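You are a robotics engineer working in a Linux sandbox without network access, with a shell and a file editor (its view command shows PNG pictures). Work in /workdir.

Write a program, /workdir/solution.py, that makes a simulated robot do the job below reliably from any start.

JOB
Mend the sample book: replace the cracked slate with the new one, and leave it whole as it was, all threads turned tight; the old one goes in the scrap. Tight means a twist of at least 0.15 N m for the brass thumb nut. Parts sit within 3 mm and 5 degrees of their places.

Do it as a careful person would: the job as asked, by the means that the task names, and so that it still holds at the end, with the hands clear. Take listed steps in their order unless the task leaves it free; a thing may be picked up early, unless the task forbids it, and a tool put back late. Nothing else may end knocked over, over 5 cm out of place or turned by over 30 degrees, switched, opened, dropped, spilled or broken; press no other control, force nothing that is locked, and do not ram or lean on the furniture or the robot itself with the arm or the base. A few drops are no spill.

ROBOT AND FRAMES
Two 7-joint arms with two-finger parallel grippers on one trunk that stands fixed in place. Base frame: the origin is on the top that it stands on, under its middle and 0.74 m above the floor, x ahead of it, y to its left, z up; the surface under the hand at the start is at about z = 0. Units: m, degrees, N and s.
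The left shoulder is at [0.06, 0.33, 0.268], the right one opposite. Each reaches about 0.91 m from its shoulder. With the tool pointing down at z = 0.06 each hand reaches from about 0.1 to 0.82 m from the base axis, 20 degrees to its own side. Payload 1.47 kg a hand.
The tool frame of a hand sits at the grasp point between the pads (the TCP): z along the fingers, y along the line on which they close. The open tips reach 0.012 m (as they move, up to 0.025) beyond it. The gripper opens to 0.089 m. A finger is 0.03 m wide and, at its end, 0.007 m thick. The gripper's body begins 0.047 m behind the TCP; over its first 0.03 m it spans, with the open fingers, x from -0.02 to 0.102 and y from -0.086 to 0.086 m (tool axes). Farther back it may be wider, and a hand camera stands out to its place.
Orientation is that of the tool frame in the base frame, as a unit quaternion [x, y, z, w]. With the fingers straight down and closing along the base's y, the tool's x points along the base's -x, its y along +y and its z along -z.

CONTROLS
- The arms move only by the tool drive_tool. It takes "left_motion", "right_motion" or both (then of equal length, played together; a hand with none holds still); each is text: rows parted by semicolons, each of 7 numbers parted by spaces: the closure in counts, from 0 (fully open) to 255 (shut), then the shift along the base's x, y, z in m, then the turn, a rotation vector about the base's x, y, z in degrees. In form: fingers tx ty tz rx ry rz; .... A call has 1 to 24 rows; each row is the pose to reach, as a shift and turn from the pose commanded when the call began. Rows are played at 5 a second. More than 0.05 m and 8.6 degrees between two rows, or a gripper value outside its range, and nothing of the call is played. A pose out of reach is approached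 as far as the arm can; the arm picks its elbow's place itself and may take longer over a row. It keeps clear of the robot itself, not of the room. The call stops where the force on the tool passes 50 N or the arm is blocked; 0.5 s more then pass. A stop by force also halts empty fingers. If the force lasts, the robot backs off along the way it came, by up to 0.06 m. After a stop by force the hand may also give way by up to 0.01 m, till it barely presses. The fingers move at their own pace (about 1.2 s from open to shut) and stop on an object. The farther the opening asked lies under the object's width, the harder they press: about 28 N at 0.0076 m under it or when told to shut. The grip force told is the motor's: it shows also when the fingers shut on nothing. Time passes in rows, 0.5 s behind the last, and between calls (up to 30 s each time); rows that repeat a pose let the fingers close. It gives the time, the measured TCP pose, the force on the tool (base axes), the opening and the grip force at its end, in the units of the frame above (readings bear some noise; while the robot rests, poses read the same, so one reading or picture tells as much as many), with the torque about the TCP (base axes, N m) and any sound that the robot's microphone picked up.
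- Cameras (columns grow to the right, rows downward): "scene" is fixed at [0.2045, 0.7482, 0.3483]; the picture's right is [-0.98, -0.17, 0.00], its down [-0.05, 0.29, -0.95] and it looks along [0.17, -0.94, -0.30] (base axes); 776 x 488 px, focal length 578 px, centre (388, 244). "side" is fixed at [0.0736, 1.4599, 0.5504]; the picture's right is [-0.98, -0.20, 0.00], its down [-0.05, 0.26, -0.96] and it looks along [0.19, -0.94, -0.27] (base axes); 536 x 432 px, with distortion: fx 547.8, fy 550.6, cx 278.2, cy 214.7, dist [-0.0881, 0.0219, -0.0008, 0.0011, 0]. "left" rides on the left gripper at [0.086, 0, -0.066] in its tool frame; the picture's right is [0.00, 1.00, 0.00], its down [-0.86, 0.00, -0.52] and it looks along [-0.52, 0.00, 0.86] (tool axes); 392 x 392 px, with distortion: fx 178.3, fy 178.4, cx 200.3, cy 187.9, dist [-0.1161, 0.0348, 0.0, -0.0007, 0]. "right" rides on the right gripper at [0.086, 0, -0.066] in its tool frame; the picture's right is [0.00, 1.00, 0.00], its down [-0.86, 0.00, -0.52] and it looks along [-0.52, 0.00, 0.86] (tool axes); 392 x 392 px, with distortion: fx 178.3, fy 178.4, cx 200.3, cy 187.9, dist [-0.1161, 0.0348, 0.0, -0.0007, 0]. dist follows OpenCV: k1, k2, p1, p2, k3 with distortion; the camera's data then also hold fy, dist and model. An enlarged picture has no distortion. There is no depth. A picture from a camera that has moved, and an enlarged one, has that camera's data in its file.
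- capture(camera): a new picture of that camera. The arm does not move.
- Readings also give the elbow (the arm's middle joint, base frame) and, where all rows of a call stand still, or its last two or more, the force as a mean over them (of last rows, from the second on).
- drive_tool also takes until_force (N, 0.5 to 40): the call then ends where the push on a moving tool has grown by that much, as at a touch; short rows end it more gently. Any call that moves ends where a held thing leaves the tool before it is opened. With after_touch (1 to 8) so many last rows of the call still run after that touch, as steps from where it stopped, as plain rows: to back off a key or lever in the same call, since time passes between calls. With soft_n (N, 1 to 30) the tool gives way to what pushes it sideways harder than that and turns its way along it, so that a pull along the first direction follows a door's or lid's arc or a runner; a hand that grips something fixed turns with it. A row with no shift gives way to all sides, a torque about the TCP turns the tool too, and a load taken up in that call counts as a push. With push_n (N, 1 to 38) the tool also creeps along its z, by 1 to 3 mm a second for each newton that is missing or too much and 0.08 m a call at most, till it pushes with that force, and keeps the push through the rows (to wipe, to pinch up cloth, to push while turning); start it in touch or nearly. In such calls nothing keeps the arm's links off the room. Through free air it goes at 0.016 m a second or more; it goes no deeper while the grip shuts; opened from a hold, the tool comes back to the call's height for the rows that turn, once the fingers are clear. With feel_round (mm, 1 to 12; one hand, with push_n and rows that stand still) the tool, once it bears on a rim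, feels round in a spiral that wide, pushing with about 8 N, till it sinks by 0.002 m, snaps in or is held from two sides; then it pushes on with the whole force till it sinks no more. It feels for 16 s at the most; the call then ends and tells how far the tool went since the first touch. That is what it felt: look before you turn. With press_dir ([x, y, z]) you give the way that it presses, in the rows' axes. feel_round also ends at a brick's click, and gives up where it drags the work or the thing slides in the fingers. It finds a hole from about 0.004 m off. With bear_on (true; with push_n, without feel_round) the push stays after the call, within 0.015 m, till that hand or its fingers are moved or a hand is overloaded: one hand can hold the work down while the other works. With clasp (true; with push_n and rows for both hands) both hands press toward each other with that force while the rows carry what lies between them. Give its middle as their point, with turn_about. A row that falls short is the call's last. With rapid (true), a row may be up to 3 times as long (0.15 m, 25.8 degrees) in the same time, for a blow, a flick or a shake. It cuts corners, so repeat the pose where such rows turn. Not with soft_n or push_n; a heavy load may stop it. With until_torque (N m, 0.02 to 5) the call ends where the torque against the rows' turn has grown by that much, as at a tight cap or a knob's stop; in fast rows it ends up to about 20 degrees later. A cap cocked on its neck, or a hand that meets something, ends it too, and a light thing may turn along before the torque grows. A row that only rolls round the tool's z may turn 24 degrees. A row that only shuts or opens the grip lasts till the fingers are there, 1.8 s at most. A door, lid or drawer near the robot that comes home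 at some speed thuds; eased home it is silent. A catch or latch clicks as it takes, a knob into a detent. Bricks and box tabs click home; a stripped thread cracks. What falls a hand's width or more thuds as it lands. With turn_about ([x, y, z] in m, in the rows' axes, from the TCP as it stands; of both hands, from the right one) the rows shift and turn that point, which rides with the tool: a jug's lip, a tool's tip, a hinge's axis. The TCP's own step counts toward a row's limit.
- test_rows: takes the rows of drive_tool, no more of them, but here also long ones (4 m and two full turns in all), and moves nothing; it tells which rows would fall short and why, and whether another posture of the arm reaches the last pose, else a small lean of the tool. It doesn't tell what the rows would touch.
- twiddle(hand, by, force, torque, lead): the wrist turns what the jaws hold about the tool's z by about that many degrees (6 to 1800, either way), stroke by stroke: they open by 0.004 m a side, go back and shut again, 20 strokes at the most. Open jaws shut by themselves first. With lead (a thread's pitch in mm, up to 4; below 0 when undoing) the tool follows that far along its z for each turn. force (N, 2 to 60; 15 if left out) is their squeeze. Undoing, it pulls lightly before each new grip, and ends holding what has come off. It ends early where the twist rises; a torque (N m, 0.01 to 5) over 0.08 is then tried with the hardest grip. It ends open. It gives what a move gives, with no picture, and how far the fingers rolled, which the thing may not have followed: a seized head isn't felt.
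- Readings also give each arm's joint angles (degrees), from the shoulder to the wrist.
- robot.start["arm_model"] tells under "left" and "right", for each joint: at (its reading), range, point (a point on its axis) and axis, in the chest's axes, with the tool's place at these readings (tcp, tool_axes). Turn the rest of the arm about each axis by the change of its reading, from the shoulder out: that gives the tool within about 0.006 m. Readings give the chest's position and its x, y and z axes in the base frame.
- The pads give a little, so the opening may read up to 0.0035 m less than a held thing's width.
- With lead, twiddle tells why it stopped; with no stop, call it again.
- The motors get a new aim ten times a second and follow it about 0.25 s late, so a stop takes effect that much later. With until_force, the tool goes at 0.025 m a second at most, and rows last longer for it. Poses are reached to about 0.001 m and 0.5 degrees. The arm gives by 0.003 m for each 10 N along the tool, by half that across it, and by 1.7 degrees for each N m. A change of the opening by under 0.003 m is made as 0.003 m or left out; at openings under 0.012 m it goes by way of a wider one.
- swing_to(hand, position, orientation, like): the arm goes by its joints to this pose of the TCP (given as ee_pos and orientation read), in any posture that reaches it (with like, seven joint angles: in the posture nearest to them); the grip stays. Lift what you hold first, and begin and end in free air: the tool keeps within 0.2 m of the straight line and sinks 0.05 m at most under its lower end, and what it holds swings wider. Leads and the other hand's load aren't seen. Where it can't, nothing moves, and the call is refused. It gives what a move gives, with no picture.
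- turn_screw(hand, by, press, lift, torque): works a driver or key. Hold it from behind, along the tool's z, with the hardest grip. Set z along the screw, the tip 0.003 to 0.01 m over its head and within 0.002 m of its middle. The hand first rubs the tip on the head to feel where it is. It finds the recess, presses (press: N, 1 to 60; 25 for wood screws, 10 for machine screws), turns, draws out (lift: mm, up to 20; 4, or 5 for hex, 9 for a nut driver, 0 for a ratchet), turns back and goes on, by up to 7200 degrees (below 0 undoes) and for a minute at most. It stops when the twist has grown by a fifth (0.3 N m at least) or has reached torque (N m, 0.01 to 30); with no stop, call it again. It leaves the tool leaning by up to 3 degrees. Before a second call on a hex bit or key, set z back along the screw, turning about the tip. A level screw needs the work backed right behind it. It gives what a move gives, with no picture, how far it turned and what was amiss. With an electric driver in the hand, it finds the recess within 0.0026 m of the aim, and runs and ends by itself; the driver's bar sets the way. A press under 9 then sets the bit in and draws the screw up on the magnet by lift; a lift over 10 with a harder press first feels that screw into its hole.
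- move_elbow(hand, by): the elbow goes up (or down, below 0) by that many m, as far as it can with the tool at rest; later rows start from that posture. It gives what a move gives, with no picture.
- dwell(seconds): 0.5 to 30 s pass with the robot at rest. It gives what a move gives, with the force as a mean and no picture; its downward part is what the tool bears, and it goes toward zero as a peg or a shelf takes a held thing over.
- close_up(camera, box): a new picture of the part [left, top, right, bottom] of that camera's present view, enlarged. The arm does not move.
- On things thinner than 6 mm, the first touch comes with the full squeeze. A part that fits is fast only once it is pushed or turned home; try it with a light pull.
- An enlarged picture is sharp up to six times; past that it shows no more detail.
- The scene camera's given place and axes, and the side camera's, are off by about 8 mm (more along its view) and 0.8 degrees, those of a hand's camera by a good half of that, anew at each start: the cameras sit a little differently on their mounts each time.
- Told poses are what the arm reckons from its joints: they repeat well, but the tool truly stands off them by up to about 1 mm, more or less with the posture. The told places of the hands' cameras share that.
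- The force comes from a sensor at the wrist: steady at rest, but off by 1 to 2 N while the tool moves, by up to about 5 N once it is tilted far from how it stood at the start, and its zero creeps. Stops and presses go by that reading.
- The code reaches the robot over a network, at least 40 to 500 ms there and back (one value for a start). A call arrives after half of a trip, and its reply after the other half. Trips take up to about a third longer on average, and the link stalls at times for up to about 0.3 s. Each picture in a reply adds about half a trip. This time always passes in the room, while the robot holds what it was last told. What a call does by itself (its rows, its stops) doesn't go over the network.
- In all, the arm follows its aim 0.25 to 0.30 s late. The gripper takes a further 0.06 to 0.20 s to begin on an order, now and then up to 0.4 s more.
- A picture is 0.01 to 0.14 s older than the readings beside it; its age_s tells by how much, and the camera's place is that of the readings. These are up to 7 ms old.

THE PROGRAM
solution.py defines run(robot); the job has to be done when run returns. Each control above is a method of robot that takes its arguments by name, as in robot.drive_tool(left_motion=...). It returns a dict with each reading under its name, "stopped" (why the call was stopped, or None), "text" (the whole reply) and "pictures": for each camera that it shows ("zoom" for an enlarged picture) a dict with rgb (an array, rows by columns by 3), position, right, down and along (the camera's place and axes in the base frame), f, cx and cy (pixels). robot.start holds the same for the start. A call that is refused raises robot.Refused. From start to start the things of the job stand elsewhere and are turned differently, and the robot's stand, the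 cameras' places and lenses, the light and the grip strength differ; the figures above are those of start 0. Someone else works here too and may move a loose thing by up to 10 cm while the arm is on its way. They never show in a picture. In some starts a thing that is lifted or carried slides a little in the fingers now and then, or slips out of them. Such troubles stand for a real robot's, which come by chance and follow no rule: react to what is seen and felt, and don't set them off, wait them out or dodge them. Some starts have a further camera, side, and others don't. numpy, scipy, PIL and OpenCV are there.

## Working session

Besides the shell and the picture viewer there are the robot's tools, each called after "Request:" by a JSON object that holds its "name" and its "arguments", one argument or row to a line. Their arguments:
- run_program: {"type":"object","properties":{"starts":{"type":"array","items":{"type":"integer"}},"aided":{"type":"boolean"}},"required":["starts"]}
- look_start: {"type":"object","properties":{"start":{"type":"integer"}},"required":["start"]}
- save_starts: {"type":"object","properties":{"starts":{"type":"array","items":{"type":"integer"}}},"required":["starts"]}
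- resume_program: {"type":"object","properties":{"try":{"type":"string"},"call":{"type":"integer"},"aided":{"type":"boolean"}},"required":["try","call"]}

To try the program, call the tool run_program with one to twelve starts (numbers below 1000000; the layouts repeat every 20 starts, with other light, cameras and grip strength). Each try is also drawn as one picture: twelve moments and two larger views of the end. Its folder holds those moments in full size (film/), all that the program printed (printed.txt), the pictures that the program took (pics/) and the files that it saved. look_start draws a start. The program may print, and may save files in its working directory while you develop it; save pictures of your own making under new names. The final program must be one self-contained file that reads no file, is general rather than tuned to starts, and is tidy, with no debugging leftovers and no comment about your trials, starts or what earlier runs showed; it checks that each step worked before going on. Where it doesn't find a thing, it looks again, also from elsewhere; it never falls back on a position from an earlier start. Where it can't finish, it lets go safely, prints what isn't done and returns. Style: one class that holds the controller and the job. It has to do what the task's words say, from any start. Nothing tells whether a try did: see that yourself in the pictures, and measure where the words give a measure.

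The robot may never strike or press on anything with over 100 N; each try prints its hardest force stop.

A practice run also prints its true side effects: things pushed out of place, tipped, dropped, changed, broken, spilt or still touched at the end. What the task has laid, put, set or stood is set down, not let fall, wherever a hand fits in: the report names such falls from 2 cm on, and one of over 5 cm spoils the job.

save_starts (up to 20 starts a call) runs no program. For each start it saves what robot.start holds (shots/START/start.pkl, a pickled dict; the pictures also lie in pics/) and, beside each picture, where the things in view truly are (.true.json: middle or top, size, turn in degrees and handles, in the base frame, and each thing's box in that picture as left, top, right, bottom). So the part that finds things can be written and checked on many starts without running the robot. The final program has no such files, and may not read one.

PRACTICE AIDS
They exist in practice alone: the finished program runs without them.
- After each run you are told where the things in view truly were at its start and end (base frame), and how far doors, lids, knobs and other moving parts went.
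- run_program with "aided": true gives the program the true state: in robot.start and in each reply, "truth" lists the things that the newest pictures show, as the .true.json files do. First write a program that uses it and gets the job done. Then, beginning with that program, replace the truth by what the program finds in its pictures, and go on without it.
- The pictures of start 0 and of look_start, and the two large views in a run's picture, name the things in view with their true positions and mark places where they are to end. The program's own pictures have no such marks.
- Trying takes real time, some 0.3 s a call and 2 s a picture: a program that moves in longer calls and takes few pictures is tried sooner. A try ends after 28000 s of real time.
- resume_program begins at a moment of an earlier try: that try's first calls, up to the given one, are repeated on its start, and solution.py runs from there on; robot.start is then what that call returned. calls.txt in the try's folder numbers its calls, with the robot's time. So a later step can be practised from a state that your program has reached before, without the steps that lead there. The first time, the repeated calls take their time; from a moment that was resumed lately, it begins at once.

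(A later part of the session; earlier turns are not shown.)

```bash
cd /workdir; ls; cat lib0.py; cat cam.py; cat kin.py; cat tools_ls.py; python3 tools_ls.py
```

```text
cam.py
kin.py
lib0.py
mont.py
pics
runs
shots
solution.py
start0
t1.py
tools_ls.py
v
import numpy as np, cv2, json, math
from scipy.spatial.transform import Rotation as Rot
np.set_printoptions(precision=4,suppress=True,linewidth=200)
def down(yaw,pitch=0.0):
    a=math.radians(yaw)
    R=np.array([[math.cos(a),math.sin(a),0],[math.sin(a),-math.cos(a),0],[0,0,-1.0]])
    return R@Rot.from_euler('y',pitch,degrees=True).as_matrix()
def cnt(w): return int(round((0.0888-w)/0.000348))
class C:
    def __init__(s,robot):
        s.r=robot; s.last=robot.start; s.g={'left':0,'right':0}
        s.T={t['name']:t for t in robot.start.get('truth',[])}
        s.cmd={h:s.pose(h) for h in s.g}
    def pose(s,h='right'):
        return np.array(s.last[h+'_ee_pos']),Rot.from_quat(s.last[h+'_orientation']).as_matrix()
    def call(s,name,h='right',show=True,**k):
        r=getattr(s.r,name)(**k)
        if 'time_s' in r and h+'_ee_pos' in r: s.last=r
        for t in r.get('truth',[]): s.T[t['name']]=t
        if h+'_ee_pos' in r and (r['stopped'] or name in('twiddle','swing_to')): s.cmd[h]=s.pose(h)
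        if show and h+'_ee_pos' in r:
            ex={a:(b[:75] if a=='stopped' and name=='drive_tool' else b) for a,b in r.items() if not a.startswith(('stopped in','left_','right_','chest','truth','text','pictures','time_s','right joints','left joints')) and b is not None}
            p,R=s.pose(h)
            print(name[:5],r['time_s'],r[h+'_ee_pos'],'yaw %.2f tilt %.2f %.2f'%(math.degrees(math.atan2(R[1,0],R[0,0])),math.degrees(R[2,0]),math.degrees(R[2,1])),'F',r[h+'_wrist_force'],'M',r[h+'_moment'],'w',r[h+'_grip_width'],r[h+'_gripper_force'],'q',[round(x) for x in r[h+'_joint angles']],ex or '')
        return r
    def move(s,p,R=None,h='right',step=0.04,g=None,hold=0,rv=None,show=True,**k):
        p0,R0=s.cmd[h]
        if g is not None: s.g[h]=g
        d=np.array(p)-p0
        if rv is None: rv=np.zeros(3) if R is None else Rot.from_matrix(R@R0.T).as_rotvec(degrees=True)
        rv=np.array(rv,float)
        n=max(1,math.ceil(np.linalg.norm(d)/step),math.ceil(np.linalg.norm(rv)/8.4))
        m=math.ceil((n+hold)/24)
        s.cmd[h]=(np.array(p,float),Rot.from_rotvec(rv,degrees=True).as_matrix()@R0)
        for j in range(m):
            nn=math.ceil(n/m)
            rows=[[s.g[h],*(d/m*min(i+1,nn)/nn),*(rv/m*min(i+1,nn)/nn)] for i in range(nn+(hold if j==m-1 else 0))]
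            txt=';'.join('%d %.5f %.5f %.5f %.3f %.3f %.3f'%tuple(r) for r in rows)
            r=s.call('drive_tool',h,show,**{h+'_motion':txt},**k)
            if r['stopped']: break
        return r
    def grip(s,g,h='right',show=True):
        s.g[h]=g
        return s.call('drive_tool',h,show,**{h+'_motion':'%d 0 0 0 0 0 0'%g})
    def truth(s,*names):
        for n in names: t=s.T[n]; print('   ',n,t['centre'],t['yaw'],t['tilt'])
    def shot(s,cam='right'):
        return s.call('capture',camera=cam)['pictures'][cam]
import numpy as np, cv2, json
def load(base):
    p=json.load(open(base+'.json'))
    for k in ('position','right','down','along','dist'):
        if k in p: p[k]=np.array(p[k],float)
    p['rgb']=cv2.imread(base+'.png')[:,:,::-1].copy()
    return p
def project(p,X):
    X=np.asarray(X,float)-p['position']
    z=X@p['along']; x=X@p['right']/z; y=X@p['down']/z
    if 'dist' in p:
        k1,k2,p1,p2,k3=p['dist']; r2=x*x+y*y; g=1+k1*r2+k2*r2*r2+k3*r2**3
        x,y=x*g+2*p1*x*y+p2*(r2+2*x*x), y*g+p1*(r2+2*y*y)+2*p2*x*y
    return np.stack([p['f']*x+p['cx'],p.get('fy',p['f'])*y+p['cy']],-1)
def ortho(p,c,yaw,z,L,W,res):
    a=np.radians(yaw); u=np.array([np.cos(a),np.sin(a),0]); v=np.array([-np.sin(a),np.cos(a),0])
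    xs=np.arange(-L/2,L/2,res)+res/2; ys=-(np.arange(-W/2,W/2,res)+res/2)
    P=np.array([c[0],c[1],z])+xs[None,:,None]*u+ys[:,None,None]*v
    uv=project(p,P).astype(np.float32)
    return cv2.remap(p['rgb'],uv[...,0],uv[...,1],cv2.INTER_CUBIC)
import pickle,numpy as np,math
from scipy.spatial.transform import Rotation as Rot
from scipy.optimize import least_squares
np.set_printoptions(precision=3,suppress=True,linewidth=200)
st=pickle.load(open('shots/0/start.pkl','rb'))
m=st['arm_model']['right']; chest=np.array(st['chest position'])
def rod(a,t):
    K=np.array([[0,-a[2],a[1]],[a[2],0,-a[0]],[-a[1],a[0],0]]); return np.eye(3)+math.sin(t)*K+(1-math.cos(t))*K@K
AX=[np.array(a)/np.linalg.norm(a) for a in m['axis']]; PT=np.array(m['point'])
def fk(q):
    R=np.eye(3); t=np.zeros(3); pts=[]
    for a,p,d in zip(AX,PT,np.radians(np.array(q)-m['at'])):
        pts.append(R@p+t+chest); Q=rod(a,d); t=R@(p-Q@p)+t; R=R@Q
    return R@np.array(m['tcp'])+t+chest, R@np.array(m['tool_axes']).T, np.array(pts)
def down(yaw,pitch=0.0):
    a=math.radians(yaw)
    return np.array([[math.cos(a),math.sin(a),0],[math.sin(a),-math.cos(a),0],[0,0,-1.0]])@Rot.from_euler('y',pitch,degrees=True).as_matrix()
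lo,hi=np.array(m['range']).T
def ik(p,R,q0,w=1e-5):
    def f(q):
        P,Q,_=fk(q); return np.r_[(P-p),0.2*Rot.from_matrix(Q@R.T).as_rotvec(),w*(q-q0)]
    r=least_squares(f,np.clip(q0,lo+1,hi-1),bounds=(lo,hi)); return r.x,np.linalg.norm(r.fun[:6])
if __name__=='__main__':
    print(fk([18,-115,-80,181,-79,115,136])[0], fk([-15,-21,6,179,6,22,8])[0])
    for r in (0.12,0.15,0.18,0.22,0.3,0.4,0.5,0.55,0.6):
      for z in (0.025,0.15):
        for q5 in (165,130):
            q,e=ik(np.array([0.06+r,-0.33,z]),down(90),np.array([0,0,0,140,q5,-30,90.]))
            print(r,z,q.round(0),'%.4f'%e,fk(q)[2][3],end=' | ')
        print()
import json,glob,pickle,sys
for s in range(20):
    th={}
    for c in ['scene','side','left','right']:
        try: d=json.load(open(f'shots/{s}/pics/000_{c}.true.json'))
        except: continue
        for t in d['things']: th[t['name']]=t
    st=pickle.load(open(f'shots/{s}/start.pkl','rb'))
    print('==',s,list(st['pictures']),st['left_ee_pos'],st['right_ee_pos'],st['chest position'], st['pictures']['scene']['position'], st['pictures']['scene']['f'], st['pictures']['scene']['rgb'].shape, st['pictures']['left']['f'], st['pictures']['left']['rgb'].shape)
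    for n,t in sorted(th.items(),key=lambda a:a[1].get('foot_top_z',[9])[0]):
        if n=='scrap': continue
        print('   ',n,t.get('centre'),t.get('size'),t.get('yaw'),t.get('foot_top_z'))
== 0 ['scene', 'right', 'left', 'side'] [0.3904, 0.0301, 0.3078] [0.4072, -0.2785, 0.2808] [-0.0002, -0.0001, 0.2679] [0.2045 0.7482 0.3483] 578.1 (488, 776, 3) 178.3 (392, 392, 3)
    sample book back [0.387, -0.143, 0.039] [0.2, 0.08, 0.078] -132.0 [0.0, 0.078]
    new slate [0.276, -0.373, 0.005] [0.17, 0.05, 0.01] 157.0 [0.0, 0.01]
    scrap tray [0.359, 0.162, 0.013] [0.23, 0.115, 0.026] -107.0 [0.0, 0.026]
    sample book leaflet [0.656, -0.11, 0.133] [0.42, 0.193, 0.265] -104.0 [0.0, 0.265]
    cork sample [0.387, -0.143, 0.021] [0.17, 0.05, 0.01] -132.0 [0.016, 0.026]
    brick sample [0.387, -0.143, 0.031] [0.17, 0.05, 0.01] -132.0 [0.026, 0.036]
    cracked slate [0.387, -0.143, 0.041] [0.17, 0.05, 0.01] -132.0 [0.036, 0.046]
    oak sample [0.387, -0.143, 0.051] [0.17, 0.05, 0.01] -132.0 [0.046, 0.056]
    sample book cover [0.387, -0.143, 0.061] [0.17, 0.05, 0.01] -132.0 [0.056, 0.066]
    brass thumb nut [0.427, -0.099, 0.073] [0.03, 0.03, 0.014] -132.0 [0.066, 0.08]
== 1 ['scene', 'right', 'left', 'side'] [0.3665, 0.1377, 0.3073] [0.3683, -0.1339, 0.3471] [0.0002, -0.0, 0.2681] [ 0.1391 -0.6473  0.6833] 670.4 (488, 776, 3) 178.3 (392, 392, 3)
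    sample book back [0.449, -0.022, 0.039] [0.2, 0.08, 0.078] -111.0 [0.0, 0.078]
    new slate [0.18, -0.165, 0.005] [0.17, 0.05, 0.01] -85.0 [0.0, 0.01]
    scrap tray [0.254, 0.089, 0.013] [0.23, 0.115, 0.026] -103.0 [0.0, 0.026]
    sample book leaflet [0.671, -0.046, 0.133] [0.42, 0.193, 0.265] -84.0 [0.0, 0.265]
    cork sample [0.449, -0.022, 0.021] [0.17, 0.05, 0.01] -111.0 [0.016, 0.026]
    brick sample [0.449, -0.022, 0.031] [0.17, 0.05, 0.01] -111.0 [0.026, 0.036]
    cracked slate [0.449, -0.022, 0.041] [0.17, 0.05, 0.01] -111.0 [0.036, 0.046]
    oak sample [0.449, -0.022, 0.051] [0.17, 0.05, 0.01] -111.0 [0.046, 0.056]
    sample book cover [0.449, -0.022, 0.061] [0.17, 0.05, 0.01] -111.0 [0.056, 0.066]
    brass thumb nut [0.471, 0.034, 0.073] [0.03, 0.03, 0.014] -111.0 [0.066, 0.08]
== 2 ['scene', 'right', 'left', 'side'] [0.5381, -0.0085, 0.2566] [0.4223, -0.4818, 0.3115] [-0.0, 0.0001, 0.268] [0.1608 0.7644 0.3395] 576.0 (488, 776, 3) 178.3 (392, 392, 3)
    sample book back [0.255, -0.207, 0.039] [0.2, 0.08, 0.078] -160.0 [0.0, 0.078]
    new slate [0.282, -0.39, 0.005] [0.17, 0.05, 0.01] 108.0 [0.0, 0.01]
    sample book leaflet [0.563, -0.027, 0.133] [0.42, 0.193, 0.265] -103.0 [0.0, 0.265]
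    tape measure [0.63, -0.7, 0.033] [0.072, 0.032, 0.067] -115.0 [0.0, 0.067]
    scrap tray [0.236, 0.165, 0.013] [0.23, 0.115, 0.026] -74.0 [0.0, 0.026]
    cork sample [0.255, -0.207, 0.021] [0.17, 0.05, 0.01] -160.0 [0.016, 0.026]
    brick sample [0.255, -0.207, 0.031] [0.17, 0.05, 0.01] -160.0 [0.026, 0.036]
    cracked slate [0.255, -0.207, 0.041] [0.17, 0.05, 0.01] -160.0 [0.036, 0.046]
    oak sample [0.255, -0.207, 0.051] [0.17, 0.05, 0.01] -160.0 [0.046, 0.056]
    sample book cover [0.255, -0.207, 0.061] [0.17, 0.05, 0.01] -160.0 [0.056, 0.066]
    brass thumb nut [0.312, -0.187, 0.073] [0.03, 0.03, 0.014] -160.0 [0.066, 0.08]
== 3 ['scene', 'right', 'left', 'side'] [0.3884, -0.05, 0.3214] [0.4041, -0.4964, 0.285] [0.0001, -0.0002, 0.2679] [-0.1598 -0.6053  0.7874] 670.4 (488, 776, 3) 178.3 (392, 392, 3)
    sample book back [0.285, -0.27, 0.039] [0.2, 0.08, 0.078] -111.0 [0.0, 0.078]
    new slate [0.313, -0.499, 0.005] [0.17, 0.05, 0.01] 2.0 [0.0, 0.01]
    sample book leaflet [0.608, -0.083, 0.133] [0.42, 0.193, 0.265] -99.0 [0.0, 0.265]
    scrap tray [0.368, 0.113, 0.013] [0.23, 0.115, 0.026] -109.0 [0.0, 0.026]
    cork sample [0.285, -0.27, 0.021] [0.17, 0.05, 0.01] -111.0 [0.016, 0.026]
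    brick sample [0.285, -0.27, 0.031] [0.17, 0.05, 0.01] -111.0 [0.026, 0.036]
    cracked slate [0.285, -0.27, 0.041] [0.17, 0.05, 0.01] -111.0 [0.036, 0.046]
    oak sample [0.285, -0.27, 0.051] [0.17, 0.05, 0.01] -111.0 [0.046, 0.056]
    sample book cover [0.285, -0.27, 0.061] [0.17, 0.05, 0.01] -111.0 [0.056, 0.066]
    brass thumb nut [0.306, -0.214, 0.073] [0.03, 0.03, 0.014] -111.0 [0.066, 0.08]
== 4 ['scene', 'right', 'left', 'side'] [0.3904, -0.0342, 0.3332] [0.3776, -0.4703, 0.3495] [-0.0, -0.0, 0.2679] [-0.071   0.281   0.8364] 578.2 (488, 776, 3) 178.3 (392, 392, 3)
    sample book back [0.193, -0.188, 0.039] [0.2, 0.08, 0.078] -93.0 [0.0, 0.078]
    new slate [0.345, -0.288, 0.005] [0.17, 0.05, 0.01] -110.0 [0.0, 0.01]
    scrap tray [0.326, 0.061, 0.013] [0.23, 0.115, 0.026] -103.0 [0.0, 0.026]
    sample book leaflet [0.609, -0.197, 0.133] [0.42, 0.193, 0.265] -77.0 [0.0, 0.265]
    cork sample [0.193, -0.188, 0.021] [0.17, 0.05, 0.01] -93.0 [0.016, 0.026]
    brick sample [0.193, -0.188, 0.031] [0.17, 0.05, 0.01] -93.0 [0.026, 0.036]
    cracked slate [0.193, -0.188, 0.041] [0.17, 0.05, 0.01] -93.0 [0.036, 0.046]
    oak sample [0.193, -0.188, 0.051] [0.17, 0.05, 0.01] -93.0 [0.046, 0.056]
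    sample book cover [0.193, -0.188, 0.061] [0.17, 0.05, 0.01] -93.0 [0.056, 0.066]
    brass thumb nut [0.196, -0.128, 0.073] [0.03, 0.03, 0.014] -93.0 [0.066, 0.08]
== 5 ['scene', 'right', 'left', 'side'] [0.4947, -0.014, 0.2605] [0.4016, -0.4402, 0.3162] [0.0001, 0.0, 0.2681] [0.0469 0.3281 0.87  ] 537.8 (488, 776, 3) 178.3 (392, 392, 3)
    sample book back [0.272, -0.234, 0.039] [0.2, 0.08, 0.078] -139.0 [0.0, 0.078]
    new slate [0.209, -0.483, 0.005] [0.17, 0.05, 0.01] 45.0 [0.0, 0.01]
    sample book leaflet [0.553, -0.317, 0.133] [0.42, 0.193, 0.265] -96.0 [0.0, 0.265]
    scrap tray [0.177, 0.068, 0.013] [0.23, 0.115, 0.026] -99.0 [0.0, 0.026]
    cork sample [0.272, -0.234, 0.021] [0.17, 0.05, 0.01] -139.0 [0.016, 0.026]
    brick sample [0.272, -0.234, 0.031] [0.17, 0.05, 0.01] -139.0 [0.026, 0.036]
    cracked slate [0.272, -0.234, 0.041] [0.17, 0.05, 0.01] -139.0 [0.036, 0.046]
    oak sample [0.272, -0.234, 0.051] [0.17, 0.05, 0.01] -139.0 [0.046, 0.056]
    sample book cover [0.272, -0.234, 0.061] [0.17, 0.05, 0.01] -139.0 [0.056, 0.066]
    brass thumb nut [0.317, -0.194, 0.073] [0.03, 0.03, 0.014] -139.0 [0.066, 0.08]
== 6 ['scene', 'right', 'left', 'side'] [0.4606, -0.043, 0.2327] [0.4362, -0.4699, 0.2998] [0.0, 0.0, 0.2682] [-0.238  -1.2398  0.5284] 670.4 (488, 776, 3) 178.3 (392, 392, 3)
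    sample book back [0.317, -0.246, 0.039] [0.2, 0.08, 0.078] -38.0 [0.0, 0.078]
    new slate [0.259, -0.479, 0.005] [0.17, 0.05, 0.01] -140.0 [0.0, 0.01]
    scrap tray [0.326, 0.018, 0.013] [0.23, 0.115, 0.026] -74.0 [0.0, 0.026]
    sample book leaflet [0.604, -0.375, 0.133] [0.42, 0.193, 0.265] -94.0 [0.0, 0.265]
    cork sample [0.317, -0.246, 0.021] [0.17, 0.05, 0.01] -38.0 [0.016, 0.026]
    brick sample [0.317, -0.246, 0.031] [0.17, 0.05, 0.01] -38.0 [0.026, 0.036]
    cracked slate [0.317, -0.246, 0.041] [0.17, 0.05, 0.01] -38.0 [0.036, 0.046]
    oak sample [0.317, -0.246, 0.051] [0.17, 0.05, 0.01] -38.0 [0.046, 0.056]
    sample book cover [0.317, -0.246, 0.061] [0.17, 0.05, 0.01] -38.0 [0.056, 0.066]
    brass thumb nut [0.27, -0.208, 0.073] [0.03, 0.03, 0.014] -38.0 [0.066, 0.08]
== 7 ['scene', 'right', 'left', 'side'] [0.3821, 0.0867, 0.3508] [0.3592, -0.1566, 0.3452] [-0.0001, 0.0001, 0.2678] [ 0.07   -0.7844  0.6427] 545.9 (488, 776, 3) 178.3 (392, 392, 3)
    sample book back [0.211, -0.052, 0.039] [0.2, 0.08, 0.078] -86.0 [0.0, 0.078]
    new slate [0.258, -0.379, 0.005] [0.17, 0.05, 0.01] -177.0 [0.0, 0.01]
    scrap tray [0.422, 0.078, 0.013] [0.23, 0.115, 0.026] -122.0 [0.0, 0.026]
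    sample book leaflet [0.652, -0.19, 0.133] [0.42, 0.193, 0.265] -92.0 [0.0, 0.265]
    cork sample [0.211, -0.052, 0.021] [0.17, 0.05, 0.01] -86.0 [0.016, 0.026]
    brick sample [0.211, -0.052, 0.031] [0.17, 0.05, 0.01] -86.0 [0.026, 0.036]
    cracked slate [0.211, -0.052, 0.041] [0.17, 0.05, 0.01] -86.0 [0.036, 0.046]
    oak sample [0.211, -0.052, 0.051] [0.17, 0.05, 0.01] -86.0 [0.046, 0.056]
    sample book cover [0.211, -0.052, 0.061] [0.17, 0.05, 0.01] -86.0 [0.056, 0.066]
    brass thumb nut [0.207, 0.008, 0.073] [0.03, 0.03, 0.014] -86.0 [0.066, 0.08]
== 8 ['scene', 'right', 'left', 'side'] [0.3883, 0.0547, 0.3107] [0.4401, -0.3898, 0.2589] [-0.0001, 0.0002, 0.2679] [-0.0583 -0.9084  0.3468] 627.9 (488, 776, 3) 178.3 (392, 392, 3)
    sample book back [0.343, -0.161, 0.039] [0.2, 0.08, 0.078] -45.0 [0.0, 0.078]
    new slate [0.204, -0.405, 0.005] [0.17, 0.05, 0.01] 64.0 [0.0, 0.01]
    sample book leaflet [0.562, -0.258, 0.133] [0.42, 0.193, 0.265] -90.0 [0.0, 0.265]
    scrap tray [0.285, 0.159, 0.013] [0.23, 0.115, 0.026] -56.0 [0.0, 0.026]
    cork sample [0.343, -0.161, 0.021] [0.17, 0.05, 0.01] -45.0 [0.016, 0.026]
    brick sample [0.343, -0.161, 0.031] [0.17, 0.05, 0.01] -45.0 [0.026, 0.036]
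    cracked slate [0.343, -0.161, 0.041] [0.17, 0.05, 0.01] -45.0 [0.036, 0.046]
    oak sample [0.343, -0.161, 0.051] [0.17, 0.05, 0.01] -45.0 [0.046, 0.056]
    sample book cover [0.343, -0.161, 0.061] [0.17, 0.05, 0.01] -45.0 [0.056, 0.066]
    brass thumb nut [0.301, -0.119, 0.073] [0.03, 0.03, 0.014] -45.0 [0.066, 0.08]
== 9 ['scene', 'right', 'left', 'side'] [0.559, 0.0715, 0.2708] [0.4057, -0.281, 0.2977] [-0.0, 0.0, 0.268] [0.5721 0.6851 0.6339] 640.7 (488, 776, 3) 178.3 (392, 392, 3)
    sample book back [0.171, -0.083, 0.039] [0.2, 0.08, 0.078] -103.0 [0.0, 0.078]
    new slate [0.361, -0.035, 0.005] [0.17, 0.05, 0.01] 179.0 [0.0, 0.01]
    sample book leaflet [0.599, -0.127, 0.133] [0.42, 0.193, 0.265] -88.0 [0.0, 0.265]
    scrap tray [0.222, 0.202, 0.013] [0.23, 0.115, 0.026] -75.0 [0.0, 0.026]
    cork sample [0.171, -0.083, 0.021] [0.17, 0.05, 0.01] -103.0 [0.016, 0.026]
    brick sample [0.171, -0.083, 0.031] [0.17, 0.05, 0.01] -103.0 [0.026, 0.036]
    cracked slate [0.171, -0.083, 0.041] [0.17, 0.05, 0.01] -103.0 [0.036, 0.046]
    oak sample [0.171, -0.083, 0.051] [0.17, 0.05, 0.01] -103.0 [0.046, 0.056]
    sample book cover [0.171, -0.083, 0.061] [0.17, 0.05, 0.01] -103.0 [0.056, 0.066]
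    brass thumb nut [0.184, -0.024, 0.073] [0.03, 0.03, 0.014] -103.0 [0.066, 0.08]
== 10 ['scene', 'right', 'left', 'side'] [0.4596, -0.0553, 0.2326] [0.4484, -0.4822, 0.3338] [-0.0, -0.0, 0.2681] [0.0596 0.2708 0.8665] 618.5 (488, 776, 3) 178.3 (392, 392, 3)
    sample book back [0.273, -0.231, 0.039] [0.2, 0.08, 0.078] -88.0 [0.0, 0.078]
    new slate [0.319, -0.396, 0.005] [0.17, 0.05, 0.01] -8.0 [0.0, 0.01]
    scrap tray [0.513, 0.05, 0.013] [0.23, 0.115, 0.026] -99.0 [0.0, 0.026]
    sample book leaflet [0.555, -0.314, 0.133] [0.42, 0.193, 0.265] -99.0 [0.0, 0.265]
    cork sample [0.273, -0.231, 0.021] [0.17, 0.05, 0.01] -88.0 [0.016, 0.026]
    brick sample [0.273, -0.231, 0.031] [0.17, 0.05, 0.01] -88.0 [0.026, 0.036]
    cracked slate [0.273, -0.231, 0.041] [0.17, 0.05, 0.01] -88.0 [0.036, 0.046]
    oak sample [0.273, -0.231, 0.051] [0.17, 0.05, 0.01] -88.0 [0.046, 0.056]
    sample book cover [0.273, -0.231, 0.061] [0.17, 0.05, 0.01] -88.0 [0.056, 0.066]
    brass thumb nut [0.271, -0.171, 0.073] [0.03, 0.03, 0.014] -88.0 [0.066, 0.08]
== 11 ['scene', 'right', 'left', 'side'] [0.3811, 0.091, 0.3103] [0.3738, -0.2722, 0.3154] [0.0001, 0.0001, 0.268] [ 0.1829 -1.2151  0.4198] 670.4 (488, 776, 3) 178.3 (392, 392, 3)
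    sample book back [0.267, -0.083, 0.039] [0.2, 0.08, 0.078] -49.0 [0.0, 0.078]
    new slate [0.359, -0.281, 0.005] [0.17, 0.05, 0.01] -163.0 [0.0, 0.01]
    scrap tray [0.441, 0.083, 0.013] [0.23, 0.115, 0.026] -89.0 [0.0, 0.026]
    sample book leaflet [0.621, 0.015, 0.133] [0.42, 0.193, 0.265] -89.0 [0.0, 0.265]
    cork sample [0.267, -0.083, 0.021] [0.17, 0.05, 0.01] -49.0 [0.016, 0.026]
    brick sample [0.267, -0.083, 0.031] [0.17, 0.05, 0.01] -49.0 [0.026, 0.036]
    cracked slate [0.267, -0.083, 0.041] [0.17, 0.05, 0.01] -49.0 [0.036, 0.046]
    oak sample [0.267, -0.083, 0.051] [0.17, 0.05, 0.01] -49.0 [0.046, 0.056]
    sample book cover [0.267, -0.083, 0.061] [0.17, 0.05, 0.01] -49.0 [0.056, 0.066]
    brass thumb nut [0.227, -0.038, 0.073] [0.03, 0.03, 0.014] -49.0 [0.066, 0.08]
== 12 ['scene', 'right', 'left', 'side'] [0.3867, 0.0609, 0.2947] [0.3552, -0.2957, 0.3335] [0.0001, -0.0001, 0.268] [-0.0084 -0.8847  0.3426] 670.4 (488, 776, 3) 178.3 (392, 392, 3)
    sample book back [0.3, -0.147, 0.039] [0.2, 0.08, 0.078] -51.0 [0.0, 0.078]
    new slate [0.423, -0.333, 0.005] [0.17, 0.05, 0.01] -163.0 [0.0, 0.01]
    sample book leaflet [0.58, 0.035, 0.133] [0.42, 0.193, 0.265] -95.0 [0.0, 0.265]
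    scrap tray [0.252, 0.202, 0.013] [0.23, 0.115, 0.026] -111.0 [0.0, 0.026]
    cork sample [0.3, -0.147, 0.021] [0.17, 0.05, 0.01] -51.0 [0.016, 0.026]
    brick sample [0.3, -0.147, 0.031] [0.17, 0.05, 0.01] -51.0 [0.026, 0.036]
    cracked slate [0.3, -0.147, 0.041] [0.17, 0.05, 0.01] -51.0 [0.036, 0.046]
    oak sample [0.3, -0.147, 0.051] [0.17, 0.05, 0.01] -51.0 [0.046, 0.056]
    sample book cover [0.3, -0.147, 0.061] [0.17, 0.05, 0.01] -51.0 [0.056, 0.066]
    brass thumb nut [0.263, -0.1, 0.073] [0.03, 0.03, 0.014] -51.0 [0.066, 0.08]
== 13 ['scene', 'right', 'left', 'side'] [0.4626, -0.0025, 0.3487] [0.458, -0.4439, 0.2957] [-0.0001, 0.0001, 0.2678] [-1.2141 -0.0455  0.7394] 670.4 (488, 776, 3) 178.3 (392, 392, 3)
    sample book back [0.356, -0.184, 0.039] [0.2, 0.08, 0.078] -78.0 [0.0, 0.078]
    new slate [0.42, -0.467, 0.005] [0.17, 0.05, 0.01] -73.0 [0.0, 0.01]
    sample book leaflet [0.571, -0.039, 0.133] [0.42, 0.193, 0.265] -43.0 [0.0, 0.265]
    cork sample [0.356, -0.184, 0.021] [0.17, 0.05, 0.01] -78.0 [0.016, 0.026]
    brick sample [0.356, -0.184, 0.031] [0.17, 0.05, 0.01] -78.0 [0.026, 0.036]
    cracked slate [0.356, -0.184, 0.041] [0.17, 0.05, 0.01] -78.0 [0.036, 0.046]
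    oak sample [0.356, -0.184, 0.051] [0.17, 0.05, 0.01] -78.0 [0.046, 0.056]
    sample book cover [0.356, -0.184, 0.061] [0.17, 0.05, 0.01] -78.0 [0.056, 0.066]
    brass thumb nut [0.344, -0.125, 0.073] [0.03, 0.03, 0.014] -78.0 [0.066, 0.08]
== 14 ['scene', 'right', 'left', 'side'] [0.4574, 0.0678, 0.232] [0.3675, -0.2823, 0.3255] [-0.0002, 0.0, 0.2679] [0.0777 1.0531 0.5098] 670.4 (488, 776, 3) 178.3 (392, 392, 3)
    sample book back [0.236, -0.135, 0.039] [0.2, 0.08, 0.078] -150.0 [0.0, 0.078]
    new slate [0.211, -0.318, 0.005] [0.17, 0.05, 0.01] -43.0 [0.0, 0.01]
    sample book leaflet [0.58, 0.014, 0.133] [0.42, 0.193, 0.265] -104.0 [0.0, 0.265]
    scrap tray [0.307, 0.133, 0.013] [0.23, 0.115, 0.026] -106.0 [0.0, 0.026]
    cork sample [0.236, -0.135, 0.021] [0.17, 0.05, 0.01] -150.0 [0.016, 0.026]
    brick sample [0.236, -0.135, 0.031] [0.17, 0.05, 0.01] -150.0 [0.026, 0.036]
    cracked slate [0.236, -0.135, 0.041] [0.17, 0.05, 0.01] -150.0 [0.036, 0.046]
    oak sample [0.236, -0.135, 0.051] [0.17, 0.05, 0.01] -150.0 [0.046, 0.056]
    sample book cover [0.236, -0.135, 0.061] [0.17, 0.05, 0.01] -150.0 [0.056, 0.066]
    brass thumb nut [0.288, -0.106, 0.073] [0.03, 0.03, 0.014] -150.0 [0.066, 0.08]
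== 15 ['scene', 'right', 'left', 'side'] [0.4531, 0.0944, 0.2825] [0.4219, -0.2997, 0.2682] [0.0, -0.0, 0.2681] [-0.1014 -0.4601  0.7313] 670.4 (488, 776, 3) 178.3 (392, 392, 3)
    sample book back [0.244, -0.09, 0.039] [0.2, 0.08, 0.078] -81.0 [0.0, 0.078]
    new slate [0.41, -0.192, 0.005] [0.17, 0.05, 0.01] 154.0 [0.0, 0.01]
    scrap tray [0.42, 0.108, 0.013] [0.23, 0.115, 0.026] -106.0 [0.0, 0.026]
    sample book leaflet [0.669, -0.11, 0.133] [0.42, 0.193, 0.265] -100.0 [0.0, 0.265]
    cork sample [0.244, -0.09, 0.021] [0.17, 0.05, 0.01] -81.0 [0.016, 0.026]
    brick sample [0.244, -0.09, 0.031] [0.17, 0.05, 0.01] -81.0 [0.026, 0.036]
    cracked slate [0.244, -0.09, 0.041] [0.17, 0.05, 0.01] -81.0 [0.036, 0.046]
    oak sample [0.244, -0.09, 0.051] [0.17, 0.05, 0.01] -81.0 [0.046, 0.056]
    sample book cover [0.244, -0.09, 0.061] [0.17, 0.05, 0.01] -81.0 [0.056, 0.066]
    brass thumb nut [0.235, -0.03, 0.073] [0.03, 0.03, 0.014] -81.0 [0.066, 0.08]
== 16 ['scene', 'right', 'left', 'side'] [0.3845, 0.0729, 0.3521] [0.2619, -0.676, 0.2937] [-0.0001, -0.0001, 0.2681] [-0.3313  0.2853  0.7022] 670.4 (488, 776, 3) 178.3 (392, 392, 3)
    sample book back [0.248, -0.123, 0.039] [0.2, 0.08, 0.078] -85.0 [0.0, 0.078]
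    new slate [0.265, -0.317, 0.005] [0.17, 0.05, 0.01] -176.0 [0.0, 0.01]
    scrap tray [0.317, 0.132, 0.013] [0.23, 0.115, 0.026] -98.0 [0.0, 0.026]
    cork sample [0.248, -0.123, 0.021] [0.17, 0.05, 0.01] -85.0 [0.016, 0.026]
    brick sample [0.248, -0.123, 0.031] [0.17, 0.05, 0.01] -85.0 [0.026, 0.036]
    cracked slate [0.248, -0.123, 0.041] [0.17, 0.05, 0.01] -85.0 [0.036, 0.046]
    oak sample [0.248, -0.123, 0.051] [0.17, 0.05, 0.01] -85.0 [0.046, 0.056]
    sample book cover [0.248, -0.123, 0.061] [0.17, 0.05, 0.01] -85.0 [0.056, 0.066]
    brass thumb nut [0.243, -0.063, 0.073] [0.03, 0.03, 0.014] -85.0 [0.066, 0.08]
== 17 ['scene', 'right', 'left', 'side'] [0.4092, 0.2148, 0.3206] [0.3741, -0.1147, 0.3417] [-0.0001, 0.0, 0.268] [ 0.1472 -0.724   0.6343] 654.0 (488, 776, 3) 178.3 (392, 392, 3)
    sample book back [0.191, -0.017, 0.039] [0.2, 0.08, 0.078] -106.0 [0.0, 0.078]
    new slate [0.318, -0.244, 0.005] [0.17, 0.05, 0.01] 131.0 [0.0, 0.01]
    scrap tray [0.366, 0.182, 0.013] [0.23, 0.115, 0.026] -84.0 [0.0, 0.026]
    sample book leaflet [0.603, -0.107, 0.133] [0.42, 0.193, 0.265] -88.0 [0.0, 0.265]
    cork sample [0.191, -0.017, 0.021] [0.17, 0.05, 0.01] -106.0 [0.016, 0.026]
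    brick sample [0.191, -0.017, 0.031] [0.17, 0.05, 0.01] -106.0 [0.026, 0.036]
    cracked slate [0.191, -0.017, 0.041] [0.17, 0.05, 0.01] -106.0 [0.036, 0.046]
    oak sample [0.191, -0.017, 0.051] [0.17, 0.05, 0.01] -106.0 [0.046, 0.056]
    sample book cover [0.191, -0.017, 0.061] [0.17, 0.05, 0.01] -106.0 [0.056, 0.066]
    brass thumb nut [0.207, 0.041, 0.073] [0.03, 0.03, 0.014] -106.0 [0.066, 0.08]
== 18 ['scene', 'right', 'left', 'side'] [0.3903, -0.0319, 0.2989] [0.3559, -0.3803, 0.3174] [-0.0, -0.0001, 0.2678] [ 0.0428 -0.7576  0.5858] 604.2 (488, 776, 3) 178.3 (392, 392, 3)
    sample book back [0.217, -0.287, 0.039] [0.2, 0.08, 0.078] -81.0 [0.0, 0.078]
    new slate [0.323, -0.214, 0.005] [0.17, 0.05, 0.01] -85.0 [0.0, 0.01]
    sample book leaflet [0.567, -0.097, 0.133] [0.42, 0.193, 0.265] -92.0 [0.0, 0.265]
    scrap tray [0.318, 0.097, 0.013] [0.23, 0.115, 0.026] -93.0 [0.0, 0.026]
    cork sample [0.217, -0.287, 0.021] [0.17, 0.05, 0.01] -81.0 [0.016, 0.026]
    brick sample [0.217, -0.287, 0.031] [0.17, 0.05, 0.01] -81.0 [0.026, 0.036]
    cracked slate [0.217, -0.287, 0.041] [0.17, 0.05, 0.01] -81.0 [0.036, 0.046]
    oak sample [0.217, -0.287, 0.051] [0.17, 0.05, 0.01] -81.0 [0.046, 0.056]
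    sample book cover [0.216, -0.287, 0.061] [0.17, 0.05, 0.01] -81.0 [0.056, 0.066]
    brass thumb nut [0.207, -0.228, 0.073] [0.03, 0.03, 0.014] -81.0 [0.066, 0.08]
== 19 ['scene', 'right', 'left', 'side'] [0.4629, -0.0053, 0.3456] [0.489, -0.4252, 0.2632] [-0.0, 0.0001, 0.268] [-0.1494  0.3076  0.8043] 662.7 (488, 776, 3) 178.3 (392, 392, 3)
    sample book back [0.273, -0.157, 0.039] [0.2, 0.08, 0.078] -76.0 [0.0, 0.078]
    new slate [0.265, -0.394, 0.005] [0.17, 0.05, 0.01] 64.0 [0.0, 0.01]
    sample book leaflet [0.622, -0.261, 0.133] [0.42, 0.193, 0.265] -75.0 [0.0, 0.265]
    scrap tray [0.327, 0.107, 0.013] [0.23, 0.115, 0.026] -99.0 [0.0, 0.026]
    tape measure [0.73, -0.7, 0.033] [0.072, 0.032, 0.067] -115.0 [0.0, 0.067]
    cork sample [0.273, -0.157, 0.021] [0.17, 0.05, 0.01] -76.0 [0.016, 0.026]
    brick sample [0.273, -0.157, 0.031] [0.17, 0.05, 0.01] -76.0 [0.026, 0.036]
    cracked slate [0.273, -0.157, 0.041] [0.17, 0.05, 0.01] -76.0 [0.036, 0.046]
    oak sample [0.273, -0.157, 0.051] [0.17, 0.05, 0.01] -76.0 [0.046, 0.056]
    sample book cover [0.273, -0.157, 0.061] [0.17, 0.05, 0.01] -76.0 [0.056, 0.066]
    brass thumb nut [0.258, -0.098, 0.073] [0.03, 0.03, 0.014] -76.0 [0.066, 0.08]
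```

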